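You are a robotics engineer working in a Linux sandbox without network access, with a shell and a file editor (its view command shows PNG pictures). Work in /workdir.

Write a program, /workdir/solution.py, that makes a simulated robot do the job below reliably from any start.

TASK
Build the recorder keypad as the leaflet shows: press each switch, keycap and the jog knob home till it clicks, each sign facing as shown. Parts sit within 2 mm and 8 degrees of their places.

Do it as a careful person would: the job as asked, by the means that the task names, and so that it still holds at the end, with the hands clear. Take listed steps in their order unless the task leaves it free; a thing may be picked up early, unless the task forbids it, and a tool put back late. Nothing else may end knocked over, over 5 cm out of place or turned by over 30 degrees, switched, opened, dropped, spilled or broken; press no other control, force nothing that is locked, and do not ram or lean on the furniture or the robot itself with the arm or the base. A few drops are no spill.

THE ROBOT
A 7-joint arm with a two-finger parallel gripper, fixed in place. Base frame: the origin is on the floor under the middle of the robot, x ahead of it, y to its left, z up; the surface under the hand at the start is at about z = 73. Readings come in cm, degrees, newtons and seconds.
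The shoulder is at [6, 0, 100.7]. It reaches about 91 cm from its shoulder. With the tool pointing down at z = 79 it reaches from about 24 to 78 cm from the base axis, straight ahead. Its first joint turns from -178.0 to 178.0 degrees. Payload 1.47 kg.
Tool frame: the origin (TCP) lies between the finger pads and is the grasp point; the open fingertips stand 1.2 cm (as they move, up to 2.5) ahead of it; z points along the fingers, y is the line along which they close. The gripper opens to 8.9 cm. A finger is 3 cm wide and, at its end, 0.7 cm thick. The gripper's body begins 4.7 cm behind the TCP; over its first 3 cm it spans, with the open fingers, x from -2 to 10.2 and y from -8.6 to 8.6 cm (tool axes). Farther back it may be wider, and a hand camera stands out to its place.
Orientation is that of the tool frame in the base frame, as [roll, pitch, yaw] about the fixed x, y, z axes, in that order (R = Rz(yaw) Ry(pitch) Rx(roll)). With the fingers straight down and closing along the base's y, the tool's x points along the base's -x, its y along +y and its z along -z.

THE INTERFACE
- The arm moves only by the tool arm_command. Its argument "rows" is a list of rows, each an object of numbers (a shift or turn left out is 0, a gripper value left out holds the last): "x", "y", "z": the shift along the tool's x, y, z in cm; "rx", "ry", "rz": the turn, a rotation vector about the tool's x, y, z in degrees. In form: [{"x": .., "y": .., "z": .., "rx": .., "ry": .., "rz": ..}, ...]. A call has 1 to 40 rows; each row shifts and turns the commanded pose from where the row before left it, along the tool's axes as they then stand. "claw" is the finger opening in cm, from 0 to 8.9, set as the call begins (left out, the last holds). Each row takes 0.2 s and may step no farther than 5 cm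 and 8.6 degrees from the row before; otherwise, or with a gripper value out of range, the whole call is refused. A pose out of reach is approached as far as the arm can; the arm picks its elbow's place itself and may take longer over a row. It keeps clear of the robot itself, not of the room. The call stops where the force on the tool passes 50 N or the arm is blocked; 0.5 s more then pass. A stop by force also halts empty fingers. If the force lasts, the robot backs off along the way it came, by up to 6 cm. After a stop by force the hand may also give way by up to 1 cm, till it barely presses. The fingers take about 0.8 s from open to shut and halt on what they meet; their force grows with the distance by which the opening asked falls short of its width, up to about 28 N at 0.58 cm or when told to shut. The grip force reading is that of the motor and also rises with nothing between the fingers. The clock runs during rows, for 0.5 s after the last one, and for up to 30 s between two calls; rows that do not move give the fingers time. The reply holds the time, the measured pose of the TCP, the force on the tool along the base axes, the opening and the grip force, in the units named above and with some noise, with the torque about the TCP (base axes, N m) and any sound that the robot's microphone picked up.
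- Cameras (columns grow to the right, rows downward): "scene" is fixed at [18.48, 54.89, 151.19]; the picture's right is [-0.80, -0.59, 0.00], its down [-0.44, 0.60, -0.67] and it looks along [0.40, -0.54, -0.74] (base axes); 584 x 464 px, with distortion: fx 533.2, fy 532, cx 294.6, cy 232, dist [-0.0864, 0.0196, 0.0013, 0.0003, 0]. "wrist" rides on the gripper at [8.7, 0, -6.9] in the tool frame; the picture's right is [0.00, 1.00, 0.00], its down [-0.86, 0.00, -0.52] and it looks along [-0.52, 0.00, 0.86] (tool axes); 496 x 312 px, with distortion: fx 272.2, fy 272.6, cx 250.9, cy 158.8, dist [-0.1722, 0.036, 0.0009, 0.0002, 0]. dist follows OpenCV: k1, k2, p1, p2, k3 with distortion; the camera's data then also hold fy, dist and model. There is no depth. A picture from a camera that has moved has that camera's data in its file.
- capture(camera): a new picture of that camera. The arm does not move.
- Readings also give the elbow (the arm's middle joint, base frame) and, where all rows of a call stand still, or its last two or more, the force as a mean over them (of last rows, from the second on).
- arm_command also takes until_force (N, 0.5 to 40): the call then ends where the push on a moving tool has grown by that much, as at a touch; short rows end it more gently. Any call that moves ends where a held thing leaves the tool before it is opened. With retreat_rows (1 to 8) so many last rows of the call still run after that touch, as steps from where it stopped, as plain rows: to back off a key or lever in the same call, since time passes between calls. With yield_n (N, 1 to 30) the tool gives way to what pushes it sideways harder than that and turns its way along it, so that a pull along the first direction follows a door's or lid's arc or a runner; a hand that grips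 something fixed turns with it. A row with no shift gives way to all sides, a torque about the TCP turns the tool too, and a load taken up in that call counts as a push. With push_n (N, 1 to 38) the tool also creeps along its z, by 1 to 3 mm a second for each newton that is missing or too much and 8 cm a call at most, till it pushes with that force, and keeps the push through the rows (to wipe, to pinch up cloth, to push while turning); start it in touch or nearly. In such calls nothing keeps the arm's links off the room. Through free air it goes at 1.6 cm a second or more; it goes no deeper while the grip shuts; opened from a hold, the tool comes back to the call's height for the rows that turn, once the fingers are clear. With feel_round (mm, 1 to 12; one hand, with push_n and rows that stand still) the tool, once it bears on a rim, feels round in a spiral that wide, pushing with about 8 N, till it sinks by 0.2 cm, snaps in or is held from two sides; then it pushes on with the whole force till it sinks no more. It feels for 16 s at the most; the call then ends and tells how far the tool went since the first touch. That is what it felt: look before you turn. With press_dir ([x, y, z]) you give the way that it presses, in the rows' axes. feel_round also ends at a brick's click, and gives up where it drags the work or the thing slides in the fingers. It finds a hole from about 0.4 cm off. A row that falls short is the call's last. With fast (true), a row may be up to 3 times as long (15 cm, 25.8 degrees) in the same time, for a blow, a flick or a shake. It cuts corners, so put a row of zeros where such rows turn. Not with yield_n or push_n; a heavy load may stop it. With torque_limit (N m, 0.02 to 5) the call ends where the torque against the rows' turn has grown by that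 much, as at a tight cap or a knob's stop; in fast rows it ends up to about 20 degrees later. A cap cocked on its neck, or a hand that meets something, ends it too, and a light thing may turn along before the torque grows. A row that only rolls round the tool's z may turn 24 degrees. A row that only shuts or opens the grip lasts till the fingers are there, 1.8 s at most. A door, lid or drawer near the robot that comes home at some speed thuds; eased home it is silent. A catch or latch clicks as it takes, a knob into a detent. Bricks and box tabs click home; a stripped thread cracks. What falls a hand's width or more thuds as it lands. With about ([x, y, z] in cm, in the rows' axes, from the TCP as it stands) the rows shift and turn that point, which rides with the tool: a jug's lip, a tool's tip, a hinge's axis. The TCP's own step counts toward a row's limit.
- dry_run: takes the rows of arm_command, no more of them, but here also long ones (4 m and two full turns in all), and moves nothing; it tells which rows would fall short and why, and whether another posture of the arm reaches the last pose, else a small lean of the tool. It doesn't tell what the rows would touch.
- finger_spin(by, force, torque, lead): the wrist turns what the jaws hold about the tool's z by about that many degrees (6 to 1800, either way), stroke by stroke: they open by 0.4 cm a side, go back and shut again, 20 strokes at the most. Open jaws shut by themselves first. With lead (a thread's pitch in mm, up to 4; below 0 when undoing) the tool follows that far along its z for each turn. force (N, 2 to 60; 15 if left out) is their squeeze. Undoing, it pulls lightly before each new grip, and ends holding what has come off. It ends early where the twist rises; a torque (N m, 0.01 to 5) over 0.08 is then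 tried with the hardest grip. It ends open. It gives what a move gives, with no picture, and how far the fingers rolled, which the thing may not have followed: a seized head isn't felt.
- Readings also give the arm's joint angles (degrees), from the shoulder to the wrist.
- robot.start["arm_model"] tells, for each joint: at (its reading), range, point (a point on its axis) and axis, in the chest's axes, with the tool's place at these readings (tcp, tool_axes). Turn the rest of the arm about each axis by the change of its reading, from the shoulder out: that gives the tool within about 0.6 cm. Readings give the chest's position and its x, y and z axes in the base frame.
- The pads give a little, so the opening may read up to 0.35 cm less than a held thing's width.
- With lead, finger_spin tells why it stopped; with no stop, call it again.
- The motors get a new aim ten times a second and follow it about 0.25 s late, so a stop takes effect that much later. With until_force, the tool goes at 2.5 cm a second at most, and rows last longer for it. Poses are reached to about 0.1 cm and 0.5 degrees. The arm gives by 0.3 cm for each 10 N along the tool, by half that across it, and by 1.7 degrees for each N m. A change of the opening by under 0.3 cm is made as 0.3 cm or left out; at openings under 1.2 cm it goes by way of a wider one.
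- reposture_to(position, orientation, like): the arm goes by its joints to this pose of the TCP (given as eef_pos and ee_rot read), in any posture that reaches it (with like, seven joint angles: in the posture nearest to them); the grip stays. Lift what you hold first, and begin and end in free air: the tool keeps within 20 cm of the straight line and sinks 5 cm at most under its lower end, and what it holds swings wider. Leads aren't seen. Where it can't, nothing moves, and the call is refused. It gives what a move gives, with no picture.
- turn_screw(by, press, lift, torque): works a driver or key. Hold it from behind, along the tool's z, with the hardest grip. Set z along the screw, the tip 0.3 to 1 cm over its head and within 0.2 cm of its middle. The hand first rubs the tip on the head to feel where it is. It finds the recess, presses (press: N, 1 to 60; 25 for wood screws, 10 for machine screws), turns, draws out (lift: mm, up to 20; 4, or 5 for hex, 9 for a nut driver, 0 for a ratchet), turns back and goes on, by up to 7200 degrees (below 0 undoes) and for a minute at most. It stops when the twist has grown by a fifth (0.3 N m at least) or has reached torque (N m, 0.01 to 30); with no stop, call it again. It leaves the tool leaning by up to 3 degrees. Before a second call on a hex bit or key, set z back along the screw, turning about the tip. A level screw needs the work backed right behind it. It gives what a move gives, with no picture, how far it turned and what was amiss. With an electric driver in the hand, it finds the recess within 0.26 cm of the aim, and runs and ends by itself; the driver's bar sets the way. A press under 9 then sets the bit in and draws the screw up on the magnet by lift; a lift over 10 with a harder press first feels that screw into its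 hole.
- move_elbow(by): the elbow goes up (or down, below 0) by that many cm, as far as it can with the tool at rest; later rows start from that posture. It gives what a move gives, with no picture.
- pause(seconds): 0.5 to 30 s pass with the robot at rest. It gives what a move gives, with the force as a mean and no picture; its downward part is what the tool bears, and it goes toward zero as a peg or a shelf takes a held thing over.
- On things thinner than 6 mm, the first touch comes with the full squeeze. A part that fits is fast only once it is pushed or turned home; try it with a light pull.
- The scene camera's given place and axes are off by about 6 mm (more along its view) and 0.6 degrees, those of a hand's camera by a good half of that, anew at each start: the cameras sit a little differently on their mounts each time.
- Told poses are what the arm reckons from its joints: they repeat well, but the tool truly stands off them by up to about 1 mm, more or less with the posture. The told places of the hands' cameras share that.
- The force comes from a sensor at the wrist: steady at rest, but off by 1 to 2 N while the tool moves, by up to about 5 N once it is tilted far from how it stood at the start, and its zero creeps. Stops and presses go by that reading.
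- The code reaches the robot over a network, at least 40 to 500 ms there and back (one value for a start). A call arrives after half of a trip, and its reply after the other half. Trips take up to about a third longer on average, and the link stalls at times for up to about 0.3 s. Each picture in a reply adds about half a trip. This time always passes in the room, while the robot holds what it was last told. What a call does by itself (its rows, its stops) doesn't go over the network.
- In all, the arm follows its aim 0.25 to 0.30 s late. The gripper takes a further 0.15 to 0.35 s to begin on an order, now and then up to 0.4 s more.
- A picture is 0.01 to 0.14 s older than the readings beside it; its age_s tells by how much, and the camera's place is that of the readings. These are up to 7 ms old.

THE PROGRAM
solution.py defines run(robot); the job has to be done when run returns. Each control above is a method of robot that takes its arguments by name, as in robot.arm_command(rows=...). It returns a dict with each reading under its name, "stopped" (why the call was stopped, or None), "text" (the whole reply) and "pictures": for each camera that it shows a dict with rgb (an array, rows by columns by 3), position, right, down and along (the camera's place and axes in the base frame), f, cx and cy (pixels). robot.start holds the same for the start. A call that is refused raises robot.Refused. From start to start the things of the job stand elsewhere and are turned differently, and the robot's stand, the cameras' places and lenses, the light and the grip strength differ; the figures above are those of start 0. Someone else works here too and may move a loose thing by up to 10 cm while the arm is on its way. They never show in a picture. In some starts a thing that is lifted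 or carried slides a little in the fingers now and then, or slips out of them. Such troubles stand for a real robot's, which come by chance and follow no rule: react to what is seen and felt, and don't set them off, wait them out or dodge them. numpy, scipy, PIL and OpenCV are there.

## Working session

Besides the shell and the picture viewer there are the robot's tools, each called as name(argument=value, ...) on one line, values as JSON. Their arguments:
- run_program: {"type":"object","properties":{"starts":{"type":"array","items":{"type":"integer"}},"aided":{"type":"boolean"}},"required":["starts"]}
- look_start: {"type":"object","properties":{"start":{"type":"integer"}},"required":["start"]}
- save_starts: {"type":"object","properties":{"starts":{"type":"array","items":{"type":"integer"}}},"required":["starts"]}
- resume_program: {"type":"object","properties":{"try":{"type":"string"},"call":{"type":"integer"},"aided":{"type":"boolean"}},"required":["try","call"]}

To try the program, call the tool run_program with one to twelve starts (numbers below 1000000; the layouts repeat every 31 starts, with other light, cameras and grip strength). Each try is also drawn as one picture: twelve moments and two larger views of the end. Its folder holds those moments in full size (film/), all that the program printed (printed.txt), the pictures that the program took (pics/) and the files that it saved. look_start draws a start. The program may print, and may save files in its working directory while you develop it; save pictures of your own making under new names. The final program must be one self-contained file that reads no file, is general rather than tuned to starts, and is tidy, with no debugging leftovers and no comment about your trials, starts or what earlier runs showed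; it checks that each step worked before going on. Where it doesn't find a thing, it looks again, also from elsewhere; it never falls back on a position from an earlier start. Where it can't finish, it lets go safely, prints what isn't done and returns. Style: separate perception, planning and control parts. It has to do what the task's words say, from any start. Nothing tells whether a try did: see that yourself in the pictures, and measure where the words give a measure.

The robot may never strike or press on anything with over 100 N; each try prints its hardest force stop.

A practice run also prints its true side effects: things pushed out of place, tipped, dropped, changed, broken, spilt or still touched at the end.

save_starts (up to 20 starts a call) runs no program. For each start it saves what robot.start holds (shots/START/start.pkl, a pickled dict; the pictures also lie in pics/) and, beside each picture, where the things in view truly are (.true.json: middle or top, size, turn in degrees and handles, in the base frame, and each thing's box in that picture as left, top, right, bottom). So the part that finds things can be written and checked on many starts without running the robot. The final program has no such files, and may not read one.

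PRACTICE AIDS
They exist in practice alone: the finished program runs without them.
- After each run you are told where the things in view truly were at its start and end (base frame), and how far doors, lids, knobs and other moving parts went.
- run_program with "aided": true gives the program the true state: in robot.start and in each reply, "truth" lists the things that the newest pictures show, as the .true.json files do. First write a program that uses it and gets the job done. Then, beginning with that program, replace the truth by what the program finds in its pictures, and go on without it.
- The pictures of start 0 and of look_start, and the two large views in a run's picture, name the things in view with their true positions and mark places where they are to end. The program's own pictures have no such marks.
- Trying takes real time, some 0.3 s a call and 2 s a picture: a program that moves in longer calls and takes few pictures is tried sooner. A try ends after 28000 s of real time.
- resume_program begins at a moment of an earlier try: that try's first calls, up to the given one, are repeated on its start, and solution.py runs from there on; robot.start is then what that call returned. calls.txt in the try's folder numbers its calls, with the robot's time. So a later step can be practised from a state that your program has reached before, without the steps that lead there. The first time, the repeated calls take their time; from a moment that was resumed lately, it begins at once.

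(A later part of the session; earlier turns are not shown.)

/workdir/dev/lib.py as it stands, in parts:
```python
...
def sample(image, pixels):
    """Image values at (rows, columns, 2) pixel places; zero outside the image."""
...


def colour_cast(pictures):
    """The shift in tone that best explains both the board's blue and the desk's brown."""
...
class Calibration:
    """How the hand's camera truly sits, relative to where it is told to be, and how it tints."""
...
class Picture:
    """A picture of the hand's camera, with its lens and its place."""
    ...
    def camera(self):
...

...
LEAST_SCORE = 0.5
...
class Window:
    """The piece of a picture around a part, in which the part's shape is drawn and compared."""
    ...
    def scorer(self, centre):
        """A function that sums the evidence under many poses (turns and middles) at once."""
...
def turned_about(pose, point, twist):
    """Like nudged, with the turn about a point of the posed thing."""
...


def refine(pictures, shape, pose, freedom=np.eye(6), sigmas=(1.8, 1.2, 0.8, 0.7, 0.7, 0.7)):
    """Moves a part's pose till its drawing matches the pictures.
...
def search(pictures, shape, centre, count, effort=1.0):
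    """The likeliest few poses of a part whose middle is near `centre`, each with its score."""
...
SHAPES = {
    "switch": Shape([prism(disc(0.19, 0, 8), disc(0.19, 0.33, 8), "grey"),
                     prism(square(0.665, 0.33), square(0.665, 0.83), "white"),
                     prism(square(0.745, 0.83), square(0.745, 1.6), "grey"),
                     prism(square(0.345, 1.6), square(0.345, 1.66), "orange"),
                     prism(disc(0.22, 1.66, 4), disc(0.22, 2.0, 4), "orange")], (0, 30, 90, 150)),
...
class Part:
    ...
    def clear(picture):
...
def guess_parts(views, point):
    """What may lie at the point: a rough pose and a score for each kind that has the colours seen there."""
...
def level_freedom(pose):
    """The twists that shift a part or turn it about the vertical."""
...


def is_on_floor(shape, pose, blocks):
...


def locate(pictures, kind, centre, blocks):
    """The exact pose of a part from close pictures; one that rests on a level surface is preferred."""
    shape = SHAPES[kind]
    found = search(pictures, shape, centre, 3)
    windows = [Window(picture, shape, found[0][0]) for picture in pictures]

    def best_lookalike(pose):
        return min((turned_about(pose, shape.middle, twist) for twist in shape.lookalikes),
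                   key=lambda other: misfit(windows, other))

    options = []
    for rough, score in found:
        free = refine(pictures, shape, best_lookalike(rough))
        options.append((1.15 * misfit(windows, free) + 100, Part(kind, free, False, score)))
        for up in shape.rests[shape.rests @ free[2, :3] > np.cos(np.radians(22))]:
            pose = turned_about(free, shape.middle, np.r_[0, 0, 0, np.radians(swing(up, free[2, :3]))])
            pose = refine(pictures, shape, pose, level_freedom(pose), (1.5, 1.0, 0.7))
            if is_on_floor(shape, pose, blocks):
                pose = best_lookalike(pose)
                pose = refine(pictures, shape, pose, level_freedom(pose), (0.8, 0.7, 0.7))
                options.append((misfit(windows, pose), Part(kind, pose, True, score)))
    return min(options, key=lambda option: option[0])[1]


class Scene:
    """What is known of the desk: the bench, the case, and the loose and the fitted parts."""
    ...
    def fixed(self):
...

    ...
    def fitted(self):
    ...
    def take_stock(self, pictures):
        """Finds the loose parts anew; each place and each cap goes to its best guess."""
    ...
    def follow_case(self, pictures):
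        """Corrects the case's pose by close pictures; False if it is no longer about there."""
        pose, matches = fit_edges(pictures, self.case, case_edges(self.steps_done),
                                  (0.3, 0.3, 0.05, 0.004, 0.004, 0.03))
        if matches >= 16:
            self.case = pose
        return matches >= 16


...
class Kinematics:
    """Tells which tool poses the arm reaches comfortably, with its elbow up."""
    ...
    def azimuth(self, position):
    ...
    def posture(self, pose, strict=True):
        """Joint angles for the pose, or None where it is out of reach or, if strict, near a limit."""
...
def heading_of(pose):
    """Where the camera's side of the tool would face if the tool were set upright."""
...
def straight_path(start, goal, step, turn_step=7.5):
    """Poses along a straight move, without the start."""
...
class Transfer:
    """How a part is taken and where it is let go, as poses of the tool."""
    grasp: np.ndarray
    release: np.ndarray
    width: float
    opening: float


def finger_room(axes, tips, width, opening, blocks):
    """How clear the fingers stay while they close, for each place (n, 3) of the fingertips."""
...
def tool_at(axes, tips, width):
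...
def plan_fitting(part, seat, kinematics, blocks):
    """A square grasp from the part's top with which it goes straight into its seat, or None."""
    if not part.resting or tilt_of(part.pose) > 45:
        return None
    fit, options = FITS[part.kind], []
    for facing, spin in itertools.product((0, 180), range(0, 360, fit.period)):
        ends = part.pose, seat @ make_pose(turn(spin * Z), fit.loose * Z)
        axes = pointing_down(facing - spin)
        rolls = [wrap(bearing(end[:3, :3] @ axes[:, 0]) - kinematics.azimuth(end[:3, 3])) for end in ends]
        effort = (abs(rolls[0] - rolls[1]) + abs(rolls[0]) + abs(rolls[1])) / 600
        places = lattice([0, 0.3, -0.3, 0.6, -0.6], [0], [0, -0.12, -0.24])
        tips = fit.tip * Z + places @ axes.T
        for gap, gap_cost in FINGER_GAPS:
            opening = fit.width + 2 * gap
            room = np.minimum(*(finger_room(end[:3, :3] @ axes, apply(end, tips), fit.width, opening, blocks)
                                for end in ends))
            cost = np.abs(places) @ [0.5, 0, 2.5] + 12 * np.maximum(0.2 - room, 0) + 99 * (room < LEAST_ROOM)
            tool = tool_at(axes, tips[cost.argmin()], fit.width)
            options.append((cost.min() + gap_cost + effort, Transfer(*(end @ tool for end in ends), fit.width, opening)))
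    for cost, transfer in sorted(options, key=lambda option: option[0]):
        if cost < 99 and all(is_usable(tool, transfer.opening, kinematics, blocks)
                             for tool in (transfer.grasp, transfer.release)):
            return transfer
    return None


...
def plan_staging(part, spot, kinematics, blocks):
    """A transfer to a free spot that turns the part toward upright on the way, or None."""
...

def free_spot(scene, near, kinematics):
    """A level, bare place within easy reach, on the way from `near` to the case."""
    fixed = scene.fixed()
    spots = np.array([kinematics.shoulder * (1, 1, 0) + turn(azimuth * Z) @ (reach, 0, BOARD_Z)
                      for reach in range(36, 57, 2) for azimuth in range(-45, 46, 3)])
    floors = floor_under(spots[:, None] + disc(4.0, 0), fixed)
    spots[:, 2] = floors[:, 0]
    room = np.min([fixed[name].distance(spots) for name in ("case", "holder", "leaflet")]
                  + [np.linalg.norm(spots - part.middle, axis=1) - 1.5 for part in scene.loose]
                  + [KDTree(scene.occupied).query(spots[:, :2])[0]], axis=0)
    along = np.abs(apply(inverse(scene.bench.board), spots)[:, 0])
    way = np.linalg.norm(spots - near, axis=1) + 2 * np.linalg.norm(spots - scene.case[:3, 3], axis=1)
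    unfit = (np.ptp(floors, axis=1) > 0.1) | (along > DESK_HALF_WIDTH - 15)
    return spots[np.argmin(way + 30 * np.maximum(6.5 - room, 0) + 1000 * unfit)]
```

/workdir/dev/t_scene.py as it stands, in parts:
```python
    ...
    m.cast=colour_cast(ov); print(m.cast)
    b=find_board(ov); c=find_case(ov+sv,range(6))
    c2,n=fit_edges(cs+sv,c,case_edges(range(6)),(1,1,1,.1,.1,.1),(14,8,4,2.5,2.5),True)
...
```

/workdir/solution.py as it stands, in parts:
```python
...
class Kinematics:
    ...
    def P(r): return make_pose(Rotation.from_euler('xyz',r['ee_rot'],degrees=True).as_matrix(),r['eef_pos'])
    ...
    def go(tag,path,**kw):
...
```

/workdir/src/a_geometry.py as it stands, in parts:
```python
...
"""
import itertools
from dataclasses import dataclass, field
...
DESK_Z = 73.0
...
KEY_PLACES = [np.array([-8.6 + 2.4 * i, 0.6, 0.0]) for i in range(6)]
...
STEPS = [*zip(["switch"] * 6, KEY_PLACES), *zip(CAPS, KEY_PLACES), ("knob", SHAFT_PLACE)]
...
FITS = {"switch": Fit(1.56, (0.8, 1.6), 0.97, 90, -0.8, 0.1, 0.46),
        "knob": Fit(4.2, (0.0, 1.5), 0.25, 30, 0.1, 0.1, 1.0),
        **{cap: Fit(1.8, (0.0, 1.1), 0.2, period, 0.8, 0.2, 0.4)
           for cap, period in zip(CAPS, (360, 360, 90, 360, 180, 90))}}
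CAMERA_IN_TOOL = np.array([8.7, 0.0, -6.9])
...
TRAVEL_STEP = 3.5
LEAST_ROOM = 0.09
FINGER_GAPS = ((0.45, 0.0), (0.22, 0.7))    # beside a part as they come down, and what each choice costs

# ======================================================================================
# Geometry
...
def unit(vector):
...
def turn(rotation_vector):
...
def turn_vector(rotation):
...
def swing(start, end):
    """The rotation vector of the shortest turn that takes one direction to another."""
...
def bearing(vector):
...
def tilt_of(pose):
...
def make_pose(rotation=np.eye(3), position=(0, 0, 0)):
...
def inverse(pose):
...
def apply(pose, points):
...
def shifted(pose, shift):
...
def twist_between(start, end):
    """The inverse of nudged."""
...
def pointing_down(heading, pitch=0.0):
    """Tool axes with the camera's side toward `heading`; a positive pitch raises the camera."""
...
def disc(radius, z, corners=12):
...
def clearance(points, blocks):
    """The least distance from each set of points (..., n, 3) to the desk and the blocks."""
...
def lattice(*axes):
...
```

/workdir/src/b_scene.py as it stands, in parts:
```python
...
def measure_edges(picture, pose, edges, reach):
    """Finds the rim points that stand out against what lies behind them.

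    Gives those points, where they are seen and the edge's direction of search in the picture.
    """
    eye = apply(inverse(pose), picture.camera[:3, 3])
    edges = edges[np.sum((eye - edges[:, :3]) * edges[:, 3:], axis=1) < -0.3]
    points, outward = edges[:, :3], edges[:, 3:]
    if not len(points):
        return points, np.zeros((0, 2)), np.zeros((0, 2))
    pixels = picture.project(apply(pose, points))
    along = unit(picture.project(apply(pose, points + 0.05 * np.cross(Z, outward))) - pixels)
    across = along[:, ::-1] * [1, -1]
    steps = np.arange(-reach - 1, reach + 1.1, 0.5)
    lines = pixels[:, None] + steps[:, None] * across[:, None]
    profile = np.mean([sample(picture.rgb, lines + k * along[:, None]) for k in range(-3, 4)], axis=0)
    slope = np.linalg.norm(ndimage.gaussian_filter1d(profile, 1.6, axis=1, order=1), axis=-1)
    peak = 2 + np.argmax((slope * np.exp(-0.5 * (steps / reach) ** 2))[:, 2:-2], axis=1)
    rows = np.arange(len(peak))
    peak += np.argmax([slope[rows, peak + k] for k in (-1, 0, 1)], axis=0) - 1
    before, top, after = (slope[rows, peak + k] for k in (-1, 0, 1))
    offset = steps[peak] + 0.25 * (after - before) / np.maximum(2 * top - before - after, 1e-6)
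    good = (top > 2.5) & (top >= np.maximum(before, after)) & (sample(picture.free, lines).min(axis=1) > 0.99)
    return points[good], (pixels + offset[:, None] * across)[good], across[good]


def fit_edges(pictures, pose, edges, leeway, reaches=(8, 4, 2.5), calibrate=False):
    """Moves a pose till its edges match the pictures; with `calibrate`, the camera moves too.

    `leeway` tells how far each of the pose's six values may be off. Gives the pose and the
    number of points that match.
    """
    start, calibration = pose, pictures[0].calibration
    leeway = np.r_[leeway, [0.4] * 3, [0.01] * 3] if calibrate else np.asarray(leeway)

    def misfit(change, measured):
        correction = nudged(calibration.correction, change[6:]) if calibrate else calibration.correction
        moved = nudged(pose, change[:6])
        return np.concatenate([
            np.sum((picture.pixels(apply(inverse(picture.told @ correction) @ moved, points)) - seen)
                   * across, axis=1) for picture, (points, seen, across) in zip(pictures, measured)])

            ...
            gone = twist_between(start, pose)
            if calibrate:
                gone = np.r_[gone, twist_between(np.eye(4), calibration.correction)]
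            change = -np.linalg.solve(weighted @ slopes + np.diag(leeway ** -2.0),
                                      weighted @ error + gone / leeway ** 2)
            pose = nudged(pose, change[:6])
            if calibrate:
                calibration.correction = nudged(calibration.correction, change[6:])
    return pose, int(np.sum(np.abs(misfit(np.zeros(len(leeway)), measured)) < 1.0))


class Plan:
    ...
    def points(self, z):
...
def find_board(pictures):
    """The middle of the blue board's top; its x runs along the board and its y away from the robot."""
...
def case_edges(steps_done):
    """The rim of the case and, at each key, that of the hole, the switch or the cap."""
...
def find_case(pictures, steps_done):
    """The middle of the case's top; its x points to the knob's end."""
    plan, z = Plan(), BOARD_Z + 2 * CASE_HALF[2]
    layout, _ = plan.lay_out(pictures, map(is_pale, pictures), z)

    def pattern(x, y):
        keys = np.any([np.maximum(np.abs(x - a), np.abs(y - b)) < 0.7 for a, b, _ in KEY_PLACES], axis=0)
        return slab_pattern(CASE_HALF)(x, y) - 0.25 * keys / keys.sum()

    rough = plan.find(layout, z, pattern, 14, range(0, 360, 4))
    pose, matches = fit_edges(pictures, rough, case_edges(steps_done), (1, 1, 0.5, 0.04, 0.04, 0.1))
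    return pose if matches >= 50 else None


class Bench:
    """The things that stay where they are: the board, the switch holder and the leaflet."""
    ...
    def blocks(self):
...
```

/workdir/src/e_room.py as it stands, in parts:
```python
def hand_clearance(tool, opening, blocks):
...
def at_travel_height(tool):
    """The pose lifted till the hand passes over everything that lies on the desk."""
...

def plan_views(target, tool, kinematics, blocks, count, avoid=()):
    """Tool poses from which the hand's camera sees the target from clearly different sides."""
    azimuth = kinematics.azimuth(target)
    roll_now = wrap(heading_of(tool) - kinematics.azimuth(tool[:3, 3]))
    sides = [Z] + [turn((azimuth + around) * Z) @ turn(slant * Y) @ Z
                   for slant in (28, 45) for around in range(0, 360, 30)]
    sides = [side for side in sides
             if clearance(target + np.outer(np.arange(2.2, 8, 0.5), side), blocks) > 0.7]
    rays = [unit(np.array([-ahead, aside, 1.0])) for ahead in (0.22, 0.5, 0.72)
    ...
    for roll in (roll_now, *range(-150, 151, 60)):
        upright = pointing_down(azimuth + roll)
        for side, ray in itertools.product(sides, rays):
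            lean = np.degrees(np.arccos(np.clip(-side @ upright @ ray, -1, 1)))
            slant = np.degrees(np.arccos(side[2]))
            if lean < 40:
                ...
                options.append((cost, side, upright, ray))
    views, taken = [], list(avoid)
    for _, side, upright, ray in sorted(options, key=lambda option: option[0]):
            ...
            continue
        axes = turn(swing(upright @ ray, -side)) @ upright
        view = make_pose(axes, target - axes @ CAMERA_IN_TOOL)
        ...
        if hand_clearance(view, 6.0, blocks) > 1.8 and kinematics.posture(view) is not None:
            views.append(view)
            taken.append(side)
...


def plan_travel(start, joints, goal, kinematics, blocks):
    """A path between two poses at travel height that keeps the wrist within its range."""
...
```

```bash
cd /workdir && python - <<'E'
s=open('src/b_scene.py').read()
s=s.replace('''    Gives those points, where they are seen and the edge's direction of search in the picture.
''','''    Gives those points, where they are seen, the direction of search in the picture, and how many
    points were looked for.
''')
s=s.replace("return points, np.zeros((0, 2)), np.zeros((0, 2))","return points, np.zeros((0, 2)), np.zeros((0, 2)), 0")
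s=s.replace('''    good = (top > 2.5) & (top >= np.maximum(before, after)) & (sample(picture.free, lines).min(axis=1) > 0.99)
    return points[good], (pixels + offset[:, None] * across)[good], across[good]''','''    in_view = sample(picture.free, lines).min(axis=1) > 0.99
    good = in_view & (top > 2.5) & (top >= np.maximum(before, after))
    return points[good], (pixels + offset[:, None] * across)[good], across[good], in_view.sum()''')
s=s.replace("for picture, (points, seen, across) in zip","for picture, (points, seen, across, _) in zip")
s=s.replace("    number of points that match.","    share of the points in view that match.")
s=s.replace('''    return pose, int(np.sum(np.abs(misfit(np.zeros(len(leeway)), measured)) < 1.0))''','''    matches = np.sum(np.abs(misfit(np.zeros(len(leeway)), measured)) < 1.0)
    return pose, matches / max(20, sum(count for *_, count in measured))''')
s=s.replace('''    pose, matches = fit_edges(pictures, rough, case_edges(steps_done), (1, 1, 0.5, 0.04, 0.04, 0.1))
    return pose if matches >= 50 else None''','''    pose, share = fit_edges(pictures, rough, case_edges(steps_done), (1, 1, 0.5, 0.04, 0.04, 0.1))
    return pose if share > 0.15 else None''')
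open('src/b_scene.py','w').write(s)

s=open('src/c_world.py').read()
s=s.replace('pose, matches = fit_edges(pictures, self.case, case_edges(self.steps_done),\n                                  (','pose, share = fit_edges(pictures, self.case, case_edges(self.steps_done),\n                                (').replace('matches >= 16','share > 0.4')
open('src/c_world.py','w').write(s)

s=open('src/c_search.py').read()
a=s.index('def locate')
s=s[:a]+'''def best_lookalike(windows, pose, twists):
    """Of the poses that share the part's outline, the one that matches its looks."""
    return min((turned_about(pose, windows[0].shape.middle, twist) for twist in twists),
               key=lambda other: misfit(windows, other))


def locate(pictures, kind, centre, blocks):
    """The exact pose of a part from close pictures; one that rests on a level surface is preferred."""
    shape = SHAPES[kind]
    found = search(pictures, shape, centre, 3)
    windows = [Window(picture, shape, found[0][0]) for picture in pictures]
    options = []
    for rough, score in found:
        free = refine(pictures, shape, best_lookalike(windows, rough, shape.lookalikes), sigmas=(1.8, 1.2, 0.8))
        free = refine(pictures, shape, best_lookalike(windows, free, shape.lookalikes), sigmas=(0.8, 0.7, 0.7))
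        options.append((1.15 * misfit(windows, free) + 100, Part(kind, free, False, score)))
        for up in shape.rests[shape.rests @ free[2, :3] > np.cos(np.radians(22))]:
            pose = turned_about(free, shape.middle, np.r_[0, 0, 0, np.radians(swing(up, free[2, :3]))])
            pose = refine(pictures, shape, pose, level_freedom(pose), (1.5, 1.0, 0.7))
            if is_on_floor(shape, pose, blocks):
                pose = best_lookalike(windows, pose, shape.lookalikes)
                pose = refine(pictures, shape, pose, level_freedom(pose), (0.8, 0.7, 0.7))
                options.append((misfit(windows, pose), Part(kind, pose, True, score)))
    return min(options, key=lambda option: option[0])[1]


def sight(picture, part, freedom=None):
    """The part as one more picture shows it; unless told otherwise, it keeps its height and tilt."""
    shape = SHAPES[part.kind]
    freedom = level_freedom(part.pose)[[0, 1, 3]] if freedom is None else freedom
    pose = refine([picture], shape, part.pose, freedom)
    middle = apply(pose, shape.middle)
    score, = Window(picture, shape, pose).scorer(middle)(pose[None, :3, :3], middle[None])
    return Part(part.kind, pose, part.resting, score)


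def is_where_expected(seen, expected, slack):
    angle = np.linalg.norm(turn_vector(expected.pose[:3, :3].T @ seen.pose[:3, :3]))
    return (seen.score > LEAST_SCORE and np.linalg.norm(seen.middle - expected.middle) < slack
            and (angle < 8 or seen.kind == "knob"))


'''
open('src/c_search.py','w').write(s)

s=open('src/e_room.py').read()
s=s.replace('''def plan_views(target, tool, kinematics, blocks, count, avoid=()):''','''def view_along(target, axes, ray, kinematics, blocks, distance=13.0):
    """The tool pose with these axes whose camera sees the target along a ray (tool axes), or None."""
    side = -axes @ unit(np.array(ray))
    view = make_pose(axes, target - axes @ CAMERA_IN_TOOL)
    rise = at_travel_height(view)[2, 3] - view[2, 3]
    view = shifted(view, side * max(distance, rise / max(side[2], 0.3)))
    return view if hand_clearance(view, 6.0, blocks) > 1.8 and kinematics.posture(view) is not None else None


def plan_sweep(places, facing, height, kinematics, blocks):
    """Views straight down on the places, each drawn toward the robot as far as it has to be."""
    views = []
    for place in places:
        inward = -turn(kinematics.azimuth(place) * Z) @ X
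        tries = (view_along(place + pull * inward, pointing_down(facing, 31), (-0.6, 0, 1), kinematics, blocks, height)
                 for pull in range(0, 20, 3))
        views += itertools.islice((view for view in tries if view is not None), 1)
    return views


def plan_survey(board, tool, round_number, kinematics, blocks):
    """A zigzag over the board and the desk around it, from the nearer end; each round differs."""
    along = np.linspace(36, -36, 10) * np.copysign(1, apply(inverse(board), tool[:3, 3])[0])
    away = np.resize([-8, 8], 10) * (-1) ** (round_number // 2)
    places = apply(board, np.column_stack([along, away, np.zeros(10)]))
    return plan_sweep(places, bearing(board[:3, 1]), 25 + 3 * (round_number % 3), kinematics, blocks)


def plan_circuit(target, kinematics, blocks):
    """Views of one point with the hand turned and leant in many ways."""
    views = [view_along(target, pointing_down(kinematics.azimuth(target) + roll, pitch), (-0.45, 0, 1),
                        kinematics, blocks, 18.0)
             for roll, pitch in ((30, 5), (90, 0), (135, 20), (-45, 10), (-90, 30), (-90, 0))]
    return [view for view in views if view is not None]


def plan_aim(target, tool, kinematics, blocks):
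    """A view of the target with the hand turned as it will work there, so that its errors cancel."""
    rays = unit(lattice([-0.24, -0.36, -0.5, -0.65], [0, 0.3, -0.3, 0.55, -0.55], [1]))
    for ray in sorted(rays, key=lambda ray: tool[2, :3] @ ray):
        sight_line = target - np.outer(np.arange(2.2, 8, 0.5), tool[:3, :3] @ ray)
        view = view_along(target, tool[:3, :3], ray, kinematics, blocks)
        if view is not None and clearance(sight_line, blocks) > 0.5:
            return view
    return at_travel_height(tool)


def plan_views(target, tool, kinematics, blocks, count):''')
s=s.replace('views, taken = [], list(avoid)','views, taken = [], []')
a=s.index('        axes = turn(swing(upright @ ray'); b=s.index('            views.append(view)')
s=s[:a]+'''        view = view_along(target, turn(swing(upright @ ray, -side)) @ upright, ray, kinematics, blocks)
        if view is not None:
'''+s[b:]
s=s.rstrip()+'\n\n\n'
open('src/e_room.py','w').write(s)
E
cat > src/g_arm.py <<'E'
# ======================================================================================
# Control
# ======================================================================================


class Setback(Exception):
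    """A step did not work, so the desk has to be looked at again."""


class Arm:
    """Moves the hand and keeps its latest readings."""

    def __init__(self, robot):
        self.robot, self.kinematics, self.calibration = robot, Kinematics(robot.start), Calibration()
        self.clicks = 0
        self._note(robot.start)

    def _note(self, reply):
        """Takes the readings; True if the call was not stopped."""
        self.pose = make_pose(Rotation.from_euler("xyz", reply["ee_rot"], degrees=True).as_matrix(), reply["eef_pos"])
        self.joints, self.opening = np.array(reply["joint angles"]), reply["gripper_width"]
        self.clicks += "snap" in str(reply.get("heard"))
        return not reply.get("stopped")

    def _command(self, rows, **options):
        return self._note(self.robot.arm_command(rows=rows, **options))

    def follow(self, path, **options):
        twists = [twist_between(start, end) for start, end in zip([self.pose] + path, path)]
        rows = [dict(zip(("x", "y", "z", "rx", "ry", "rz"), np.r_[twist[:3], np.degrees(twist[3:])].tolist()))
                for twist in twists]
        return all(self._command(rows[first:first + 40], **options) for first in range(0, len(rows), 40))

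    def move(self, *goals, **options):
        """Goes through free air, straight from one goal to the next."""
        path = [pose for start, end in zip((self.pose, *goals), goals) for pose in straight_path(start, end, 2.0)]
        if not self.follow(path, **options):
            raise Setback("a move was cut short")

    def feel_to(self, goal, force, step):
        """Goes slowly; False if something is touched on the way."""
        return self.follow(straight_path(self.pose, goal, step), until_force=force)

    def centre_on(self, goal, directions):
        """Trims the tool's place along the directions. It bobs, as a tiny move alone is not carried out."""
        for _ in range(5):
            error = goal[:3, 3] - self.pose[:3, 3]
            if np.abs(error @ directions).max() < 0.033:
                break
            self.move(shifted(self.pose, 0.6 * error + 0.2 * Z), shifted(self.pose, 0.6 * error))

    def reposture(self, goal):
        like = self.kinematics.posture(goal)
        if like is not None:
            angles = Rotation.from_matrix(goal[:3, :3]).as_euler("xyz", degrees=True)
            with contextlib.suppress(self.robot.Refused):
                self._note(self.robot.reposture_to(position=goal[:3, 3].tolist(), orientation=angles.tolist(),
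                                                   like=like.tolist()))

    def travel(self, goal, blocks, **options):
        """Goes over everything to a pose at travel height; an elbow that has sagged is raised first."""
        high = shifted(at_travel_height(self.pose), 5 * Z)
        if abs(self.joints[2]) > 18 and hand_clearance(high, self.opening, blocks) > 8:
            self.move(high)
            self.reposture(high)
        start = at_travel_height(self.pose)
        path = straight_path(self.pose, start, 2.0) if start[2, 3] > self.pose[2, 3] + 0.3 else []
        if not self.follow(path + plan_travel(start, self.joints, goal, self.kinematics, blocks) + [goal], **options):
            raise Setback("a move was cut short")

    def set_fingers(self, opening):
        self._command([{"z": 0.0}], claw=float(opening))

    def push(self, force):
        """Presses along the fingers and gives way sideways, so that the light case is not dragged."""
        self._command([{"z": 0.0}] * 6, push_n=force, yield_n=1)

    def look(self):
        data = self.robot.capture(camera="wrist")["pictures"]["wrist"]
        return Picture(data, self.pose, self.opening, self.calibration)


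E
cat > src/h_job.py <<'E'
class Builder:
    """Works through the leaflet's steps."""

    def __init__(self, robot):
        self.arm = Arm(robot)
        self.kinematics = self.arm.kinematics
        self.scene = None
        self.held = None    # the part in the fingers, with its pose in the tool's axes
        self.surveys = itertools.count()

    def furniture(self):
        return list(self.scene.fixed().values()) if self.scene else []

    def look_from(self, view, **options):
        self.arm.travel(view, self.furniture(), **options)
        return self.arm.look()

    def aim_at(self, target, tool, **options):
        return self.look_from(plan_aim(target, tool, self.kinematics, self.furniture()), **options)

    def look_over(self, board):
        views = plan_survey(board, self.arm.pose, next(self.surveys), self.kinematics, self.furniture())
        return [self.look_from(view, claw=0) for view in views]

    def look_around(self, case):
        return [self.look_from(view) for view in plan_circuit(case[:3, 3], self.kinematics, self.furniture())]

    def get_bearings(self):
        """Finds the board from high up, then all on and around it; the case serves to calibrate the camera."""
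        calibration, side = self.arm.calibration, np.copysign(1, self.arm.pose[1, 3])
        views = plan_sweep(lattice([60], side * np.array([18, -18, -45, 45]), [DESK_Z]), 0, 45, self.kinematics, [])
        self.arm.reposture(views[0])
        overview = [self.look_from(views[0], claw=0)]
        for view in views[1:]:
            overview.append(self.look_from(view))
            calibration.cast = colour_cast(overview)
            if (board := find_board(overview)) is not None:
                break
        else:
            raise Setback("the work board is not in sight")
        pictures = self.look_over(board)
        if (case := find_case(overview + pictures, 0)) is None:
            raise Setback("the case is not in sight")
        case, _ = fit_edges(self.look_around(case) + pictures, case, case_edges(0), (1, 1, 1, 0.1, 0.1, 0.1),
                            (14, 8, 4, 2.5, 2.5), calibrate=True)
        calibration.margin = 3
        self.scene = Scene(Bench(overview + pictures), case)
        self.scene.take_stock(pictures)

    def survey(self):
        """Looks over the whole desk for the case and the loose parts."""
        if self.scene is None:
            return self.get_bearings()
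        scene, pictures = self.scene, self.look_over(self.scene.bench.board)
        if (case := find_case(pictures, scene.steps_done)) is None:
            raise Setback("the case is not in sight")
        if np.abs(apply(case, KEY_PLACES) - apply(scene.case, KEY_PLACES)).max() > 0.25:
            scene.case, _ = fit_edges(self.look_around(case), case, case_edges(scene.steps_done),
                                      (1, 1, 1, 0.1, 0.1, 0.1))
        scene.take_stock(pictures)

    def inspect(self, guess):
        """Measures a loose part from close by; it leaves the list of loose parts."""
        scene, pictures, part = self.scene, [], None
        scene.loose.remove(guess)
        for view in plan_views(guess.middle, self.arm.pose, self.kinematics, self.furniture(), 3):
            pictures.append(self.look_from(view))
            if len(pictures) > 1:
                part = confirm(pictures, guess, scene.fixed())
                if part is not None and part.resting and tilt_of(part.pose) < 1:
                    break
        if part is None or any(np.linalg.norm(part.middle - other.middle) < 0.6 for other in scene.fitted()):
            scene.mistaken.append(guess)
            raise Setback("it is not where it was seen")
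        return part

    def pick(self, part, transfer):
        """Takes the part; gives the tool pose at which to let go, corrected for how it was taken."""
        arm = self.arm
        seen = sight(self.aim_at(part.middle, transfer.grasp, claw=transfer.opening), part)
        if not is_where_expected(seen, part, 0.35):
            raise Setback("it has moved")
        grasp = shifted(transfer.grasp, seen.middle - part.middle)
        closing = grasp[:3, 1]
        near = shifted(grasp, 2.0 * unit(Z - closing[2] * closing))
        arm.move(at_travel_height(near), near)
        if not arm.feel_to(grasp, 4, 0.3) and np.linalg.norm(arm.pose[:3, 3] - grasp[:3, 3]) > 0.3:
            raise Setback("the fingers met something on their way down")
        arm.centre_on(grasp, closing)
        arm.set_fingers(0)
        square_on = abs(transfer.width - FITS[part.kind].width) < 0.02
        if arm.opening < 0.5 or square_on and abs(arm.opening - transfer.width) > (0.08 if transfer.final else 0.3):
            arm.set_fingers(transfer.opening)
            raise Setback("the fingers did not get a proper hold")
        off = make_pose(position=twist_between(grasp, arm.pose)[:3] * (1, 0, 1))
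        self.held = Part(part.kind, inverse(transfer.grasp @ off) @ part.pose)
        arm.move(*straight_path(arm.pose, near, 0.7), at_travel_height(near))
        return transfer.release @ off

    def set_down(self, release, opening):
        """Lowers the held part till it touches, and lets go."""
        arm = self.arm
        arm.travel(at_travel_height(release), self.furniture())
        arm.move(shifted(release, 2.5 * Z))
        if arm.feel_to(shifted(release, 0.4 * Z), 4, 0.4):
            arm.feel_to(shifted(release, -0.5 * Z), 2, 0.07)
        self.scene.loose.insert(0, Part(self.held.kind, arm.pose @ self.held.pose))
        self.let_go(opening)

    def let_go(self, opening):
        self.arm.set_fingers(opening)
        self.held = None
        self.arm.move(shifted(self.arm.pose, 0.7 * Z), at_travel_height(shifted(self.arm.pose, Z)))

    def clear_hand(self):
        """Puts down what the fingers still hold, and lifts the hand."""
        if self.held is not None and self.arm.opening > 0.5:
            spot = free_spot(self.scene, self.arm.pose[:3, 3], self.kinematics)
            self.set_down(plan_parking(self.held, spot, self.kinematics), min(self.arm.opening + 1, 8.9))
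        self.held = None
        self.arm.move(at_travel_height(self.arm.pose))

    def stage(self, part):
        """Moves a part to a free spot and turns it toward upright; False if the hand cannot get at it."""
        spot = free_spot(self.scene, part.middle, self.kinematics)
        transfer = plan_staging(part, spot, self.kinematics, self.scene.blocks())
        if transfer is not None:
            self.set_down(self.pick(part, transfer), transfer.width + 1)
        return transfer is not None

    def put_in(self, release, place):
        """Lowers the held part into its seat, feeling round for it if it does not go in at once."""
        arm, scene, kind = self.arm, self.scene, self.held.kind
        fit, in_case = FITS[kind], inverse(scene.case) @ release
        picture = self.aim_at(apply(scene.case, place), release)
        if has_slid(picture, self.held):
            raise Setback("it has slid in the fingers")
        if not scene.follow_case([picture]):
            raise Setback("the case has moved")
        release, up = scene.case @ in_case, scene.case[:3, 2]
        drop = fit.entry - fit.loose
        near = shifted(release, (drop + 1.2) * up)
        arm.move(at_travel_height(near), near)
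        for offset in np.vstack([np.zeros(3), disc(0.08, 0, 6), disc(0.16, 0, 10)]):
            goal = release @ make_pose(position=offset)
            over = shifted(goal, (drop + 0.2) * up)
            if not arm.feel_to(over, 6, 0.3):
                break
            arm.centre_on(over, goal[:3, :2])
            arm.feel_to(shifted(goal, -0.25 * up), 2.5, 0.06)
            if (arm.pose[:3, 3] - goal[:3, 3]) @ up < max(0.14, 0.4 * drop):
                return
        raise Setback("it does not go into its seat")

    def press_home(self, part, clicks):
        """Presses on the part with the shut fingers, harder and harder till it clicks."""
        arm, axes = self.arm, self.arm.pose[:3, :3]
        seen = sight(self.aim_at(part.middle, arm.pose, claw=0), part)
        if arm.clicks == clicks and not is_where_expected(seen, part, 0.2):
            raise Setback("it does not sit straight")
        up, along = self.scene.case[:3, 2], self.scene.case[:3, 0]
        top = tool_at(turn(swing(axes[:, 2], -up)) @ axes,
                      seen.middle + SHAPES[part.kind].height / 2 * up + 0.25 * along, 0.0)
        near = shifted(top, 0.45 * up)
        arm.move(at_travel_height(near), near)
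        arm.feel_to(shifted(top, -0.3 * up), 2, 0.08)
        for force in PRESS_FORCES:
            if arm.clicks == clicks:
                arm.push(force)
        arm.move(*straight_path(arm.pose, near, 0.2), shifted(at_travel_height(near), Z))
        if arm.clicks == clicks:
            raise Setback("it did not click")

    def attempt(self, kind, place):
        """One handling toward a step; True once the step is done."""
        scene = self.scene
        seat = scene.seat(kind, place)
        in_the_way = [part for part in scene.loose
                      if np.linalg.norm(part.middle - seat[:3, 3]) < 2.5 + SHAPES[part.kind].radius
                      and part.middle[2] > scene.case[2, 3]]
        guesses = in_the_way + [part for part in scene.loose if part.kind == kind]
        if not guesses:
            scene.mistaken.clear()
            raise Setback("it is not in sight")
        part = self.inspect(guesses[0])
        transfer = plan_fitting(part, seat, self.kinematics, scene.blocks()) if part.kind == kind else None
        if transfer is None:
            if not self.stage(part):
                self.make_room(part)
            return False
        self.put_in(self.pick(part, transfer), place)
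        clicks, placed = self.arm.clicks, Part(kind, self.arm.pose @ self.held.pose)
        self.let_go(transfer.opening)
        self.press_home(placed, scene.steps_done)
        return True

    def make_room(self, part):
        """Moves away the nearest neighbour of a part that the hand cannot get at."""
        loose = self.scene.loose
        others = [other for other in loose if np.linalg.norm(other.middle - part.middle) < 5]
        loose.append(part)
        if not others or not self.stage(self.inspect(others[0])):
            self.scene.mistaken.append(part)
            raise Setback("the hand cannot get at it")

    def steps_done(self):
        return self.scene.steps_done if self.scene else 0

    def build(self):
        stale = True
        for kind, place in STEPS:
            for _ in range(ATTEMPTS):
                try:
                    if stale:
                        self.clear_hand()
                        self.survey()
                    stale = False
                    if self.attempt(kind, place):
                        break
                except Setback as setback:
                    print(f"{step_name(self.steps_done())}: {setback}; looking again")
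                    stale = True
            else:
                return
            self.scene.steps_done += 1

    def withdraw(self):
        with contextlib.suppress(Setback):
            self.clear_hand()
        self.arm.follow(straight_path(self.arm.pose, shifted(self.arm.pose, 10 * Z), 2.0))


def step_name(index):
    kind = STEPS[index][0]
    return f"switch {index + 1}" if kind == "switch" else "jog knob" if kind == "knob" else f"{kind} keycap"


def run(robot):
    builder = Builder(robot)
    builder.build()
    builder.withdraw()
    left = [step_name(index) for index in range(builder.steps_done(), len(STEPS))]
    print("Not done: " + ", ".join(left) if left else "The keypad is built: all 13 parts clicked home.")
E
python - <<'E'
s=open('/workdir/src/a_geometry.py').read()
s=s.replace('import itertools','import contextlib\nimport itertools')
s=s.replace('LEAST_ROOM = 0.09\n','LEAST_ROOM = 0.09\nPRESS_FORCES = (9, 14, 18, 22, 26, 30)\nATTEMPTS = 14    # handlings for one step, before it is given up\n')
open('/workdir/src/a_geometry.py','w').write(s)
s=open('/workdir/src/f_grasp.py').read()
s=s.replace('''    opening: float

''','''    opening: float
    final: bool = False    # it ends in the part's seat

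''',1)
s=s.replace("Transfer(*(end @ tool for end in ends), fit.width, opening)","Transfer(*(end @ tool for end in ends), fit.width, opening, True)")
s=s.replace('''def free_spot''','''def plan_parking(held, spot, kinematics):
    """The upright tool pose at which a held part stands on the spot."""
    axes = pointing_down(kinematics.azimuth(spot) + 45)
    return make_pose(axes, spot + apply(held.pose, SHAPES[held.kind].corners)[:, 2].max() * Z)


def free_spot''')
open('/workdir/src/f_grasp.py','w').write(s)
s=open('/workdir/src/c_search.py').read()
s=s.replace('''def sight(''','''def confirm(pictures, guess, blocks):
    """The exact pose of a guessed part, or None if close pictures do not show such a part."""
    guesses = guess_parts(pictures, guess.middle)
    least = max(1.5, 0.6 * max((other.score for other in guesses), default=0))
    borne_out = [other for other in guesses if other.kind == guess.kind and other.score > least]
    return locate(pictures, guess.kind, borne_out[0].middle, blocks) if borne_out else None


def sight(''')
s+='''def has_slid(picture, held):
    """Whether a part no longer lies between the fingers as it was taken."""
    expected = Part(held.kind, picture.tool @ held.pose)
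    freedom = np.array([np.r_[held.pose[0, :3], 0, 0, 0], np.r_[0, 0, 0, held.pose[1, :3]]])
    return not is_where_expected(sight(picture, expected, freedom), expected, 0.15)


'''
open('/workdir/src/c_search.py','w').write(s)
s=open('/workdir/src/h_job.py').read()
s=s.replace("        clicks, placed = self.arm.clicks, Part(","        placed = Part(")
open('/workdir/src/h_job.py','w').write(s)
E
cat > dev/trace.py <<'E'


# ---------------- development only: records calls and traces steps ----------------
import pickle, time, traceback
_log = open('trace.txt', 'w', buffering=1); _rec = []; _T = {'t': 0, 'truth': [], 'pic': 0}
np.set_printoptions(suppress=True, precision=2, linewidth=200)
def _say(*a): print(f"[{len(_rec)} {_T['t']:.0f}s p{_T['pic']}]", *a, file=_log)
class _Proxy:
    def __init__(s, robot): s.r = robot; s.start = robot.start; s.Refused = robot.Refused
    def __getattr__(s, name):
        def call(**kw):
            try: r = getattr(s.r, name)(**kw)
            except s.r.Refused as e:
                _rec.append((name, kw, str(e))); _say('REFUSED', name, str(e)[:200]); raise
            _rec.append((name, kw, dict(r))); _T['t'] = r.get('t', _T['t'])
            if name == 'capture': _T['truth'] = r.get('truth', []); _T['pic'] += 1
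            if name == 'reposture_to': _say('  repost', np.round(r['joint angles']))
            if r.get('heard'): _say('  heard', r['heard'], kw.get('push_n'))
            if r.get('stopped') and 'as much as was asked' not in str(r['stopped']): _say('  STOP', str(r['stopped'])[:200], r['ft_force'])
            return r
        return call
def _near(p):
    T = [t for t in _T['truth'] if 'yaw' in t and p.kind in t['name'] and 'holder' not in t['name']]
    if not T: return ''
    t = min(T, key=lambda t: np.linalg.norm(p.middle - t['centre']))
    return f"| err{p.middle - t['centre']} y{t['yaw']:.0f} T{t['tilt']} {t['foot_top_z']}"
def _p(p): return 'None' if p is None else f"{p.kind}{p.middle} y{bearing(p.pose[:3,0]):.0f} T{tilt_of(p.pose):.0f}{'r' if p.resting else ''} s{p.score:.1f}"
def _wrap(owner, name, after):
    f = owner[name] if isinstance(owner, dict) else getattr(owner, name)
    def g(*a, **k):
        t0 = time.process_time(); r = f(*a, **k); _say(' ', name, after(r, *a), f'{time.process_time()-t0:.0f}s' if time.process_time()-t0 > 3 else ''); return r
    owner.__setitem__(name, g) if isinstance(owner, dict) else setattr(owner, name, g)
def _tr(t, p): return 'None' if t is None else f"h{heading_of(t.grasp):.0f}>{heading_of(t.release):.0f} lean{180-tilt_of(t.grasp):.0f}>{180-tilt_of(t.release):.0f} w{t.width:.2f} o{t.opening:.2f} in{(inverse(t.grasp)@p.pose)[:3,3]} T>{tilt_of(t.release@inverse(t.grasp)@p.pose):.0f} at{t.release[:2,3]}"
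_G = globals()
_wrap(_G, 'confirm', lambda r, P, g, *a: f"{len(P)} {_p(r)} {_near(r or g)}")
_wrap(_G, 'sight', lambda r, P, p, *a: f"{'HAND' if a else ''} d{(r.middle-p.middle)@P.tool[:3,:3]} a{np.linalg.norm(turn_vector(p.pose[:3,:3].T@r.pose[:3,:3])):.1f} s{r.score:.1f} {_near(r)}")
_wrap(_G, 'plan_fitting', lambda r, p, *a: _tr(r, p))
_wrap(_G, 'plan_staging', lambda r, p, *a: _tr(r, p))
_wrap(_G, 'fit_edges', lambda r, P, p, *a: f"{len(P)} {r[0][:3,3]} y{bearing(r[0][:3,0]):.1f} T{tilt_of(r[0]):.1f} d{twist_between(p,r[0])[:3]} share {r[1]:.2f}")
_wrap(Scene, 'take_stock', lambda r, s, P: ' '.join(f'{p.kind[:3]}{p.middle[:2].round()}{p.score:.1f}' for p in s.loose))
_wrap(Arm, 'feel_to', lambda r, a, g, f, st: f"{f}N {r} e{twist_between(g,a.pose)[:3]} F{_rec[-1][2]['ft_force']}")
_wrap(Arm, 'set_fingers', lambda r, a, w: f"{w:.2f}>{a.opening} J{a.joints.round()}")
_attempt = Builder.attempt
def _att(s, kind, place):
    _say('ATTEMPT', step_name(s.steps_done()))
    try: return _attempt(s, kind, place)
    except Setback as e:
        _say('SETBACK', e); _T['n'] = _T.get('n', 0) + 1
        if _T['n'] > MAX_SETBACKS: raise RuntimeError('too many setbacks')
        raise
Builder.attempt = _att
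MAX_SETBACKS = 3
_run = run
def run(robot):
    try: _run(_Proxy(robot))
    except Exception: _say(traceback.format_exc()); print(traceback.format_exc()[-400:])
    finally:
        if not getattr(robot, 'replay', False): pickle.dump((dict(robot.start), _rec), open('rec.pkl', 'wb'))
E
cat > dev/build.sh <<'E'
#!/bin/sh
# build.sh [dev|final]
cd /workdir; cat src/[a-z]_*.py > dev/lib.py
[ "$1" = dev ] && cat dev/lib.py dev/trace.py > solution.py
[ "$1" = final ] && cp dev/lib.py solution.py
python -m pyflakes dev/lib.py 2>/dev/null; true
E
sh dev/build.sh dev; python -c "import pyflakes" ; sed -i 's/range(6))/0)/g' dev/t_scene.py; python tmp/v18.py 3; df -h /workdir | tail -1
```

```text
37 yellow T23>31 dy-83 False [0.11 0.4  1.22] 9.7 yellow9.4
42 white T41>47 dy1 False [0.29 1.49 0.49] 8.8 switch5.6 white9.1
46 white T31>36 dy0 False [ 0.09  0.09 -0.49] 9.9 switch5.5 white10.0
48 white T32>35 dy-0 False [-0.14  0.4   1.53] 10.6 switch5.6 white9.9
48 switch T30>30 dy-2 True [0.58 0.37 0.42] 5.5 switch5.8 black3.3
0.993318544734608 1.9616055488586426
/dev/vda        252G  1.8G   80G   3% /Traceback (most recent call last):
  File "<string>", line 1, in <module>
    import pyflakes
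ModuleNotFoundError: No module named 'pyflakes'
```

```bash
cd /workdir && python - <<'E'
s=open('src/h_job.py').read()
s=s.replace('def press_home(self, part, clicks):','def press_home(self, part):')
s=s.replace('if arm.clicks == clicks and not is_where','if not arm.clicked and not is_where')
s=s.replace('''            if arm.clicks == clicks:
                arm.push(force)
''','''            if not arm.clicked:
                arm.push(force)
        self.scene.steps_done += arm.clicked
''')
s=s.replace('''        if arm.clicks == clicks:
            raise''','''        if not arm.clicked:
            raise''')
s=s.replace('"""One handling toward a step; True once the step is done."""','"""One handling toward a step: the part goes into its seat, or first to a free spot."""')
a=s.index('        if transfer is None:\n            if not self.stage'); b=s.index('    def make_room')
s=s[:a]+'''        if transfer is not None:
            self.arm.clicked = False
            self.put_in(self.pick(part, transfer), place)
            placed = Part(kind, self.arm.pose @ self.held.pose)
            self.let_go(transfer.opening)
            self.press_home(placed)
        elif not self.stage(part):
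            self.make_room(part)

'''+s[b:]
a=s.index('    def build'); b=s.index('    def withdraw')
s=s[:a]+'''    def build(self):
        stale, attempts = True, [0] * len(STEPS)
        while (step := self.steps_done()) < len(STEPS) and attempts[step] < ATTEMPTS:
            attempts[step] += 1
            try:
                if stale:
                    self.clear_hand()
                    self.survey()
                    stale = False
                self.attempt(*STEPS[step])
            except Setback as setback:
                print(f"{step_name(step)}: {setback}; looking again")
                stale = True

'''+s[b:]
open('src/h_job.py','w').write(s)
s=open('src/g_arm.py').read()
s=s.replace('self.clicks = 0','self.clicked = False').replace('self.clicks += ','self.clicked |= ')
open('src/g_arm.py','w').write(s)
E
sh dev/build.sh dev
```

```text
(no output)
```

run_program(starts=[0], aided=true)

```text
start 0: the program ran to its end; ended at 310 s after 200 calls; force stops 0; side effects: none; picture: runs/014_start0/film.png
truly, at the start (base frame, cm): keypad case middle [59.0, 7.3, 75.4], turned -90.0 degrees; key switch middle [73.4, 27.3, 74.0], turned -91.0 degrees; key switch middle [64.6, -1.7, 74.6], turned -170.0 degrees; key switch middle [67.6, -7.1, 74.8], turned -164.0 degrees; key switch middle [71.9, 20.9, 74.8], turned 24.0 degrees; key switch middle [71.1, -9.5, 74.8], turned 121.0 degrees; key switch middle [60.9, -5.8, 74.8], turned -1.0 degrees; white keycap middle [62.9, -10.1, 74.3], turned -83.0 degrees; blue keycap middle [45.1, 2.6, 73.5], turned 137.0 degrees; black keycap middle [44.0, 21.2, 73.5], turned 167.0 degrees; green keycap middle [51.2, -31.0, 73.5], turned 56.0 degrees; yellow keycap middle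 [64.4, 26.1, 74.3], turned -145.0 degrees; red keycap middle [57.2, -12.4, 74.3], turned -17.0 degrees; jog knob middle [48.6, 30.8, 74.5], turned -19.0 degrees; orange patch plug middle [73.2, -18.9, 73.6], turned 180.0 degrees; orange patch lead middle [75.3, -28.9, 73.3]
truly, at the end (base frame, cm): keypad case middle [59.0, 7.3, 75.4], turned -90.0 degrees; key switch middle [73.4, 27.3, 74.0], turned -91.0 degrees; key switch middle [71.9, 20.9, 74.8], turned 24.0 degrees; key switch middle [59.5, 15.9, 76.2], turned -180.0 degrees; key switch middle [59.5, 13.5, 76.3], turned 90.0 degrees; white keycap middle [62.9, -10.1, 74.3], turned -83.0 degrees; blue keycap middle [45.1, 2.6, 73.5], turned 137.0 degrees; black keycap middle [44.0, 21.2, 73.5], turned 167.0 degrees; green keycap middle [51.2, -31.0, 73.5], turned 56.0 degrees; yellow keycap middle [64.4, 26.1, 74.3], turned -145.0 degrees; red keycap middle [57.2, -12.4, 74.3], turned -17.0 degrees; jog knob middle [48.6, 30.8, 74.5], turned -19.0 degrees; blue work board middle [60.0, 7.3, 73.4], turned -90.0 degrees; switch holder middle [68.5, 7.3, 74.4], turned -90.0 degrees; keypad leaflet middle [87.5, 7.3, 86.3], turned -90.0 degrees; green patch plug middle [73.2, 33.3, 73.6], turned 180.0 degrees
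switch 2: it does not sit straight; looking again
switch 2: it does not sit straight; looking again
switch 2: it has moved; looking again

  File "solution.py", line 1682, in run
    builder.build()
    ~~~~~~~~~~~~~^^
  File "solution.py", line 1664, in build
    self.attempt(*STEPS[step])
    ~~~~~~~~~~~~^^^^^^^^^^^^^^
  File "solution.py", line 1734, in _att
    if _T['n'] > MAX_SETBACKS: raise RuntimeError('too many setbacks')
                               ^^^^^^^^^^^^^^^^^^^^^^^^^^^^^^^^^^^^^^^
RuntimeError: too many setbacks
```

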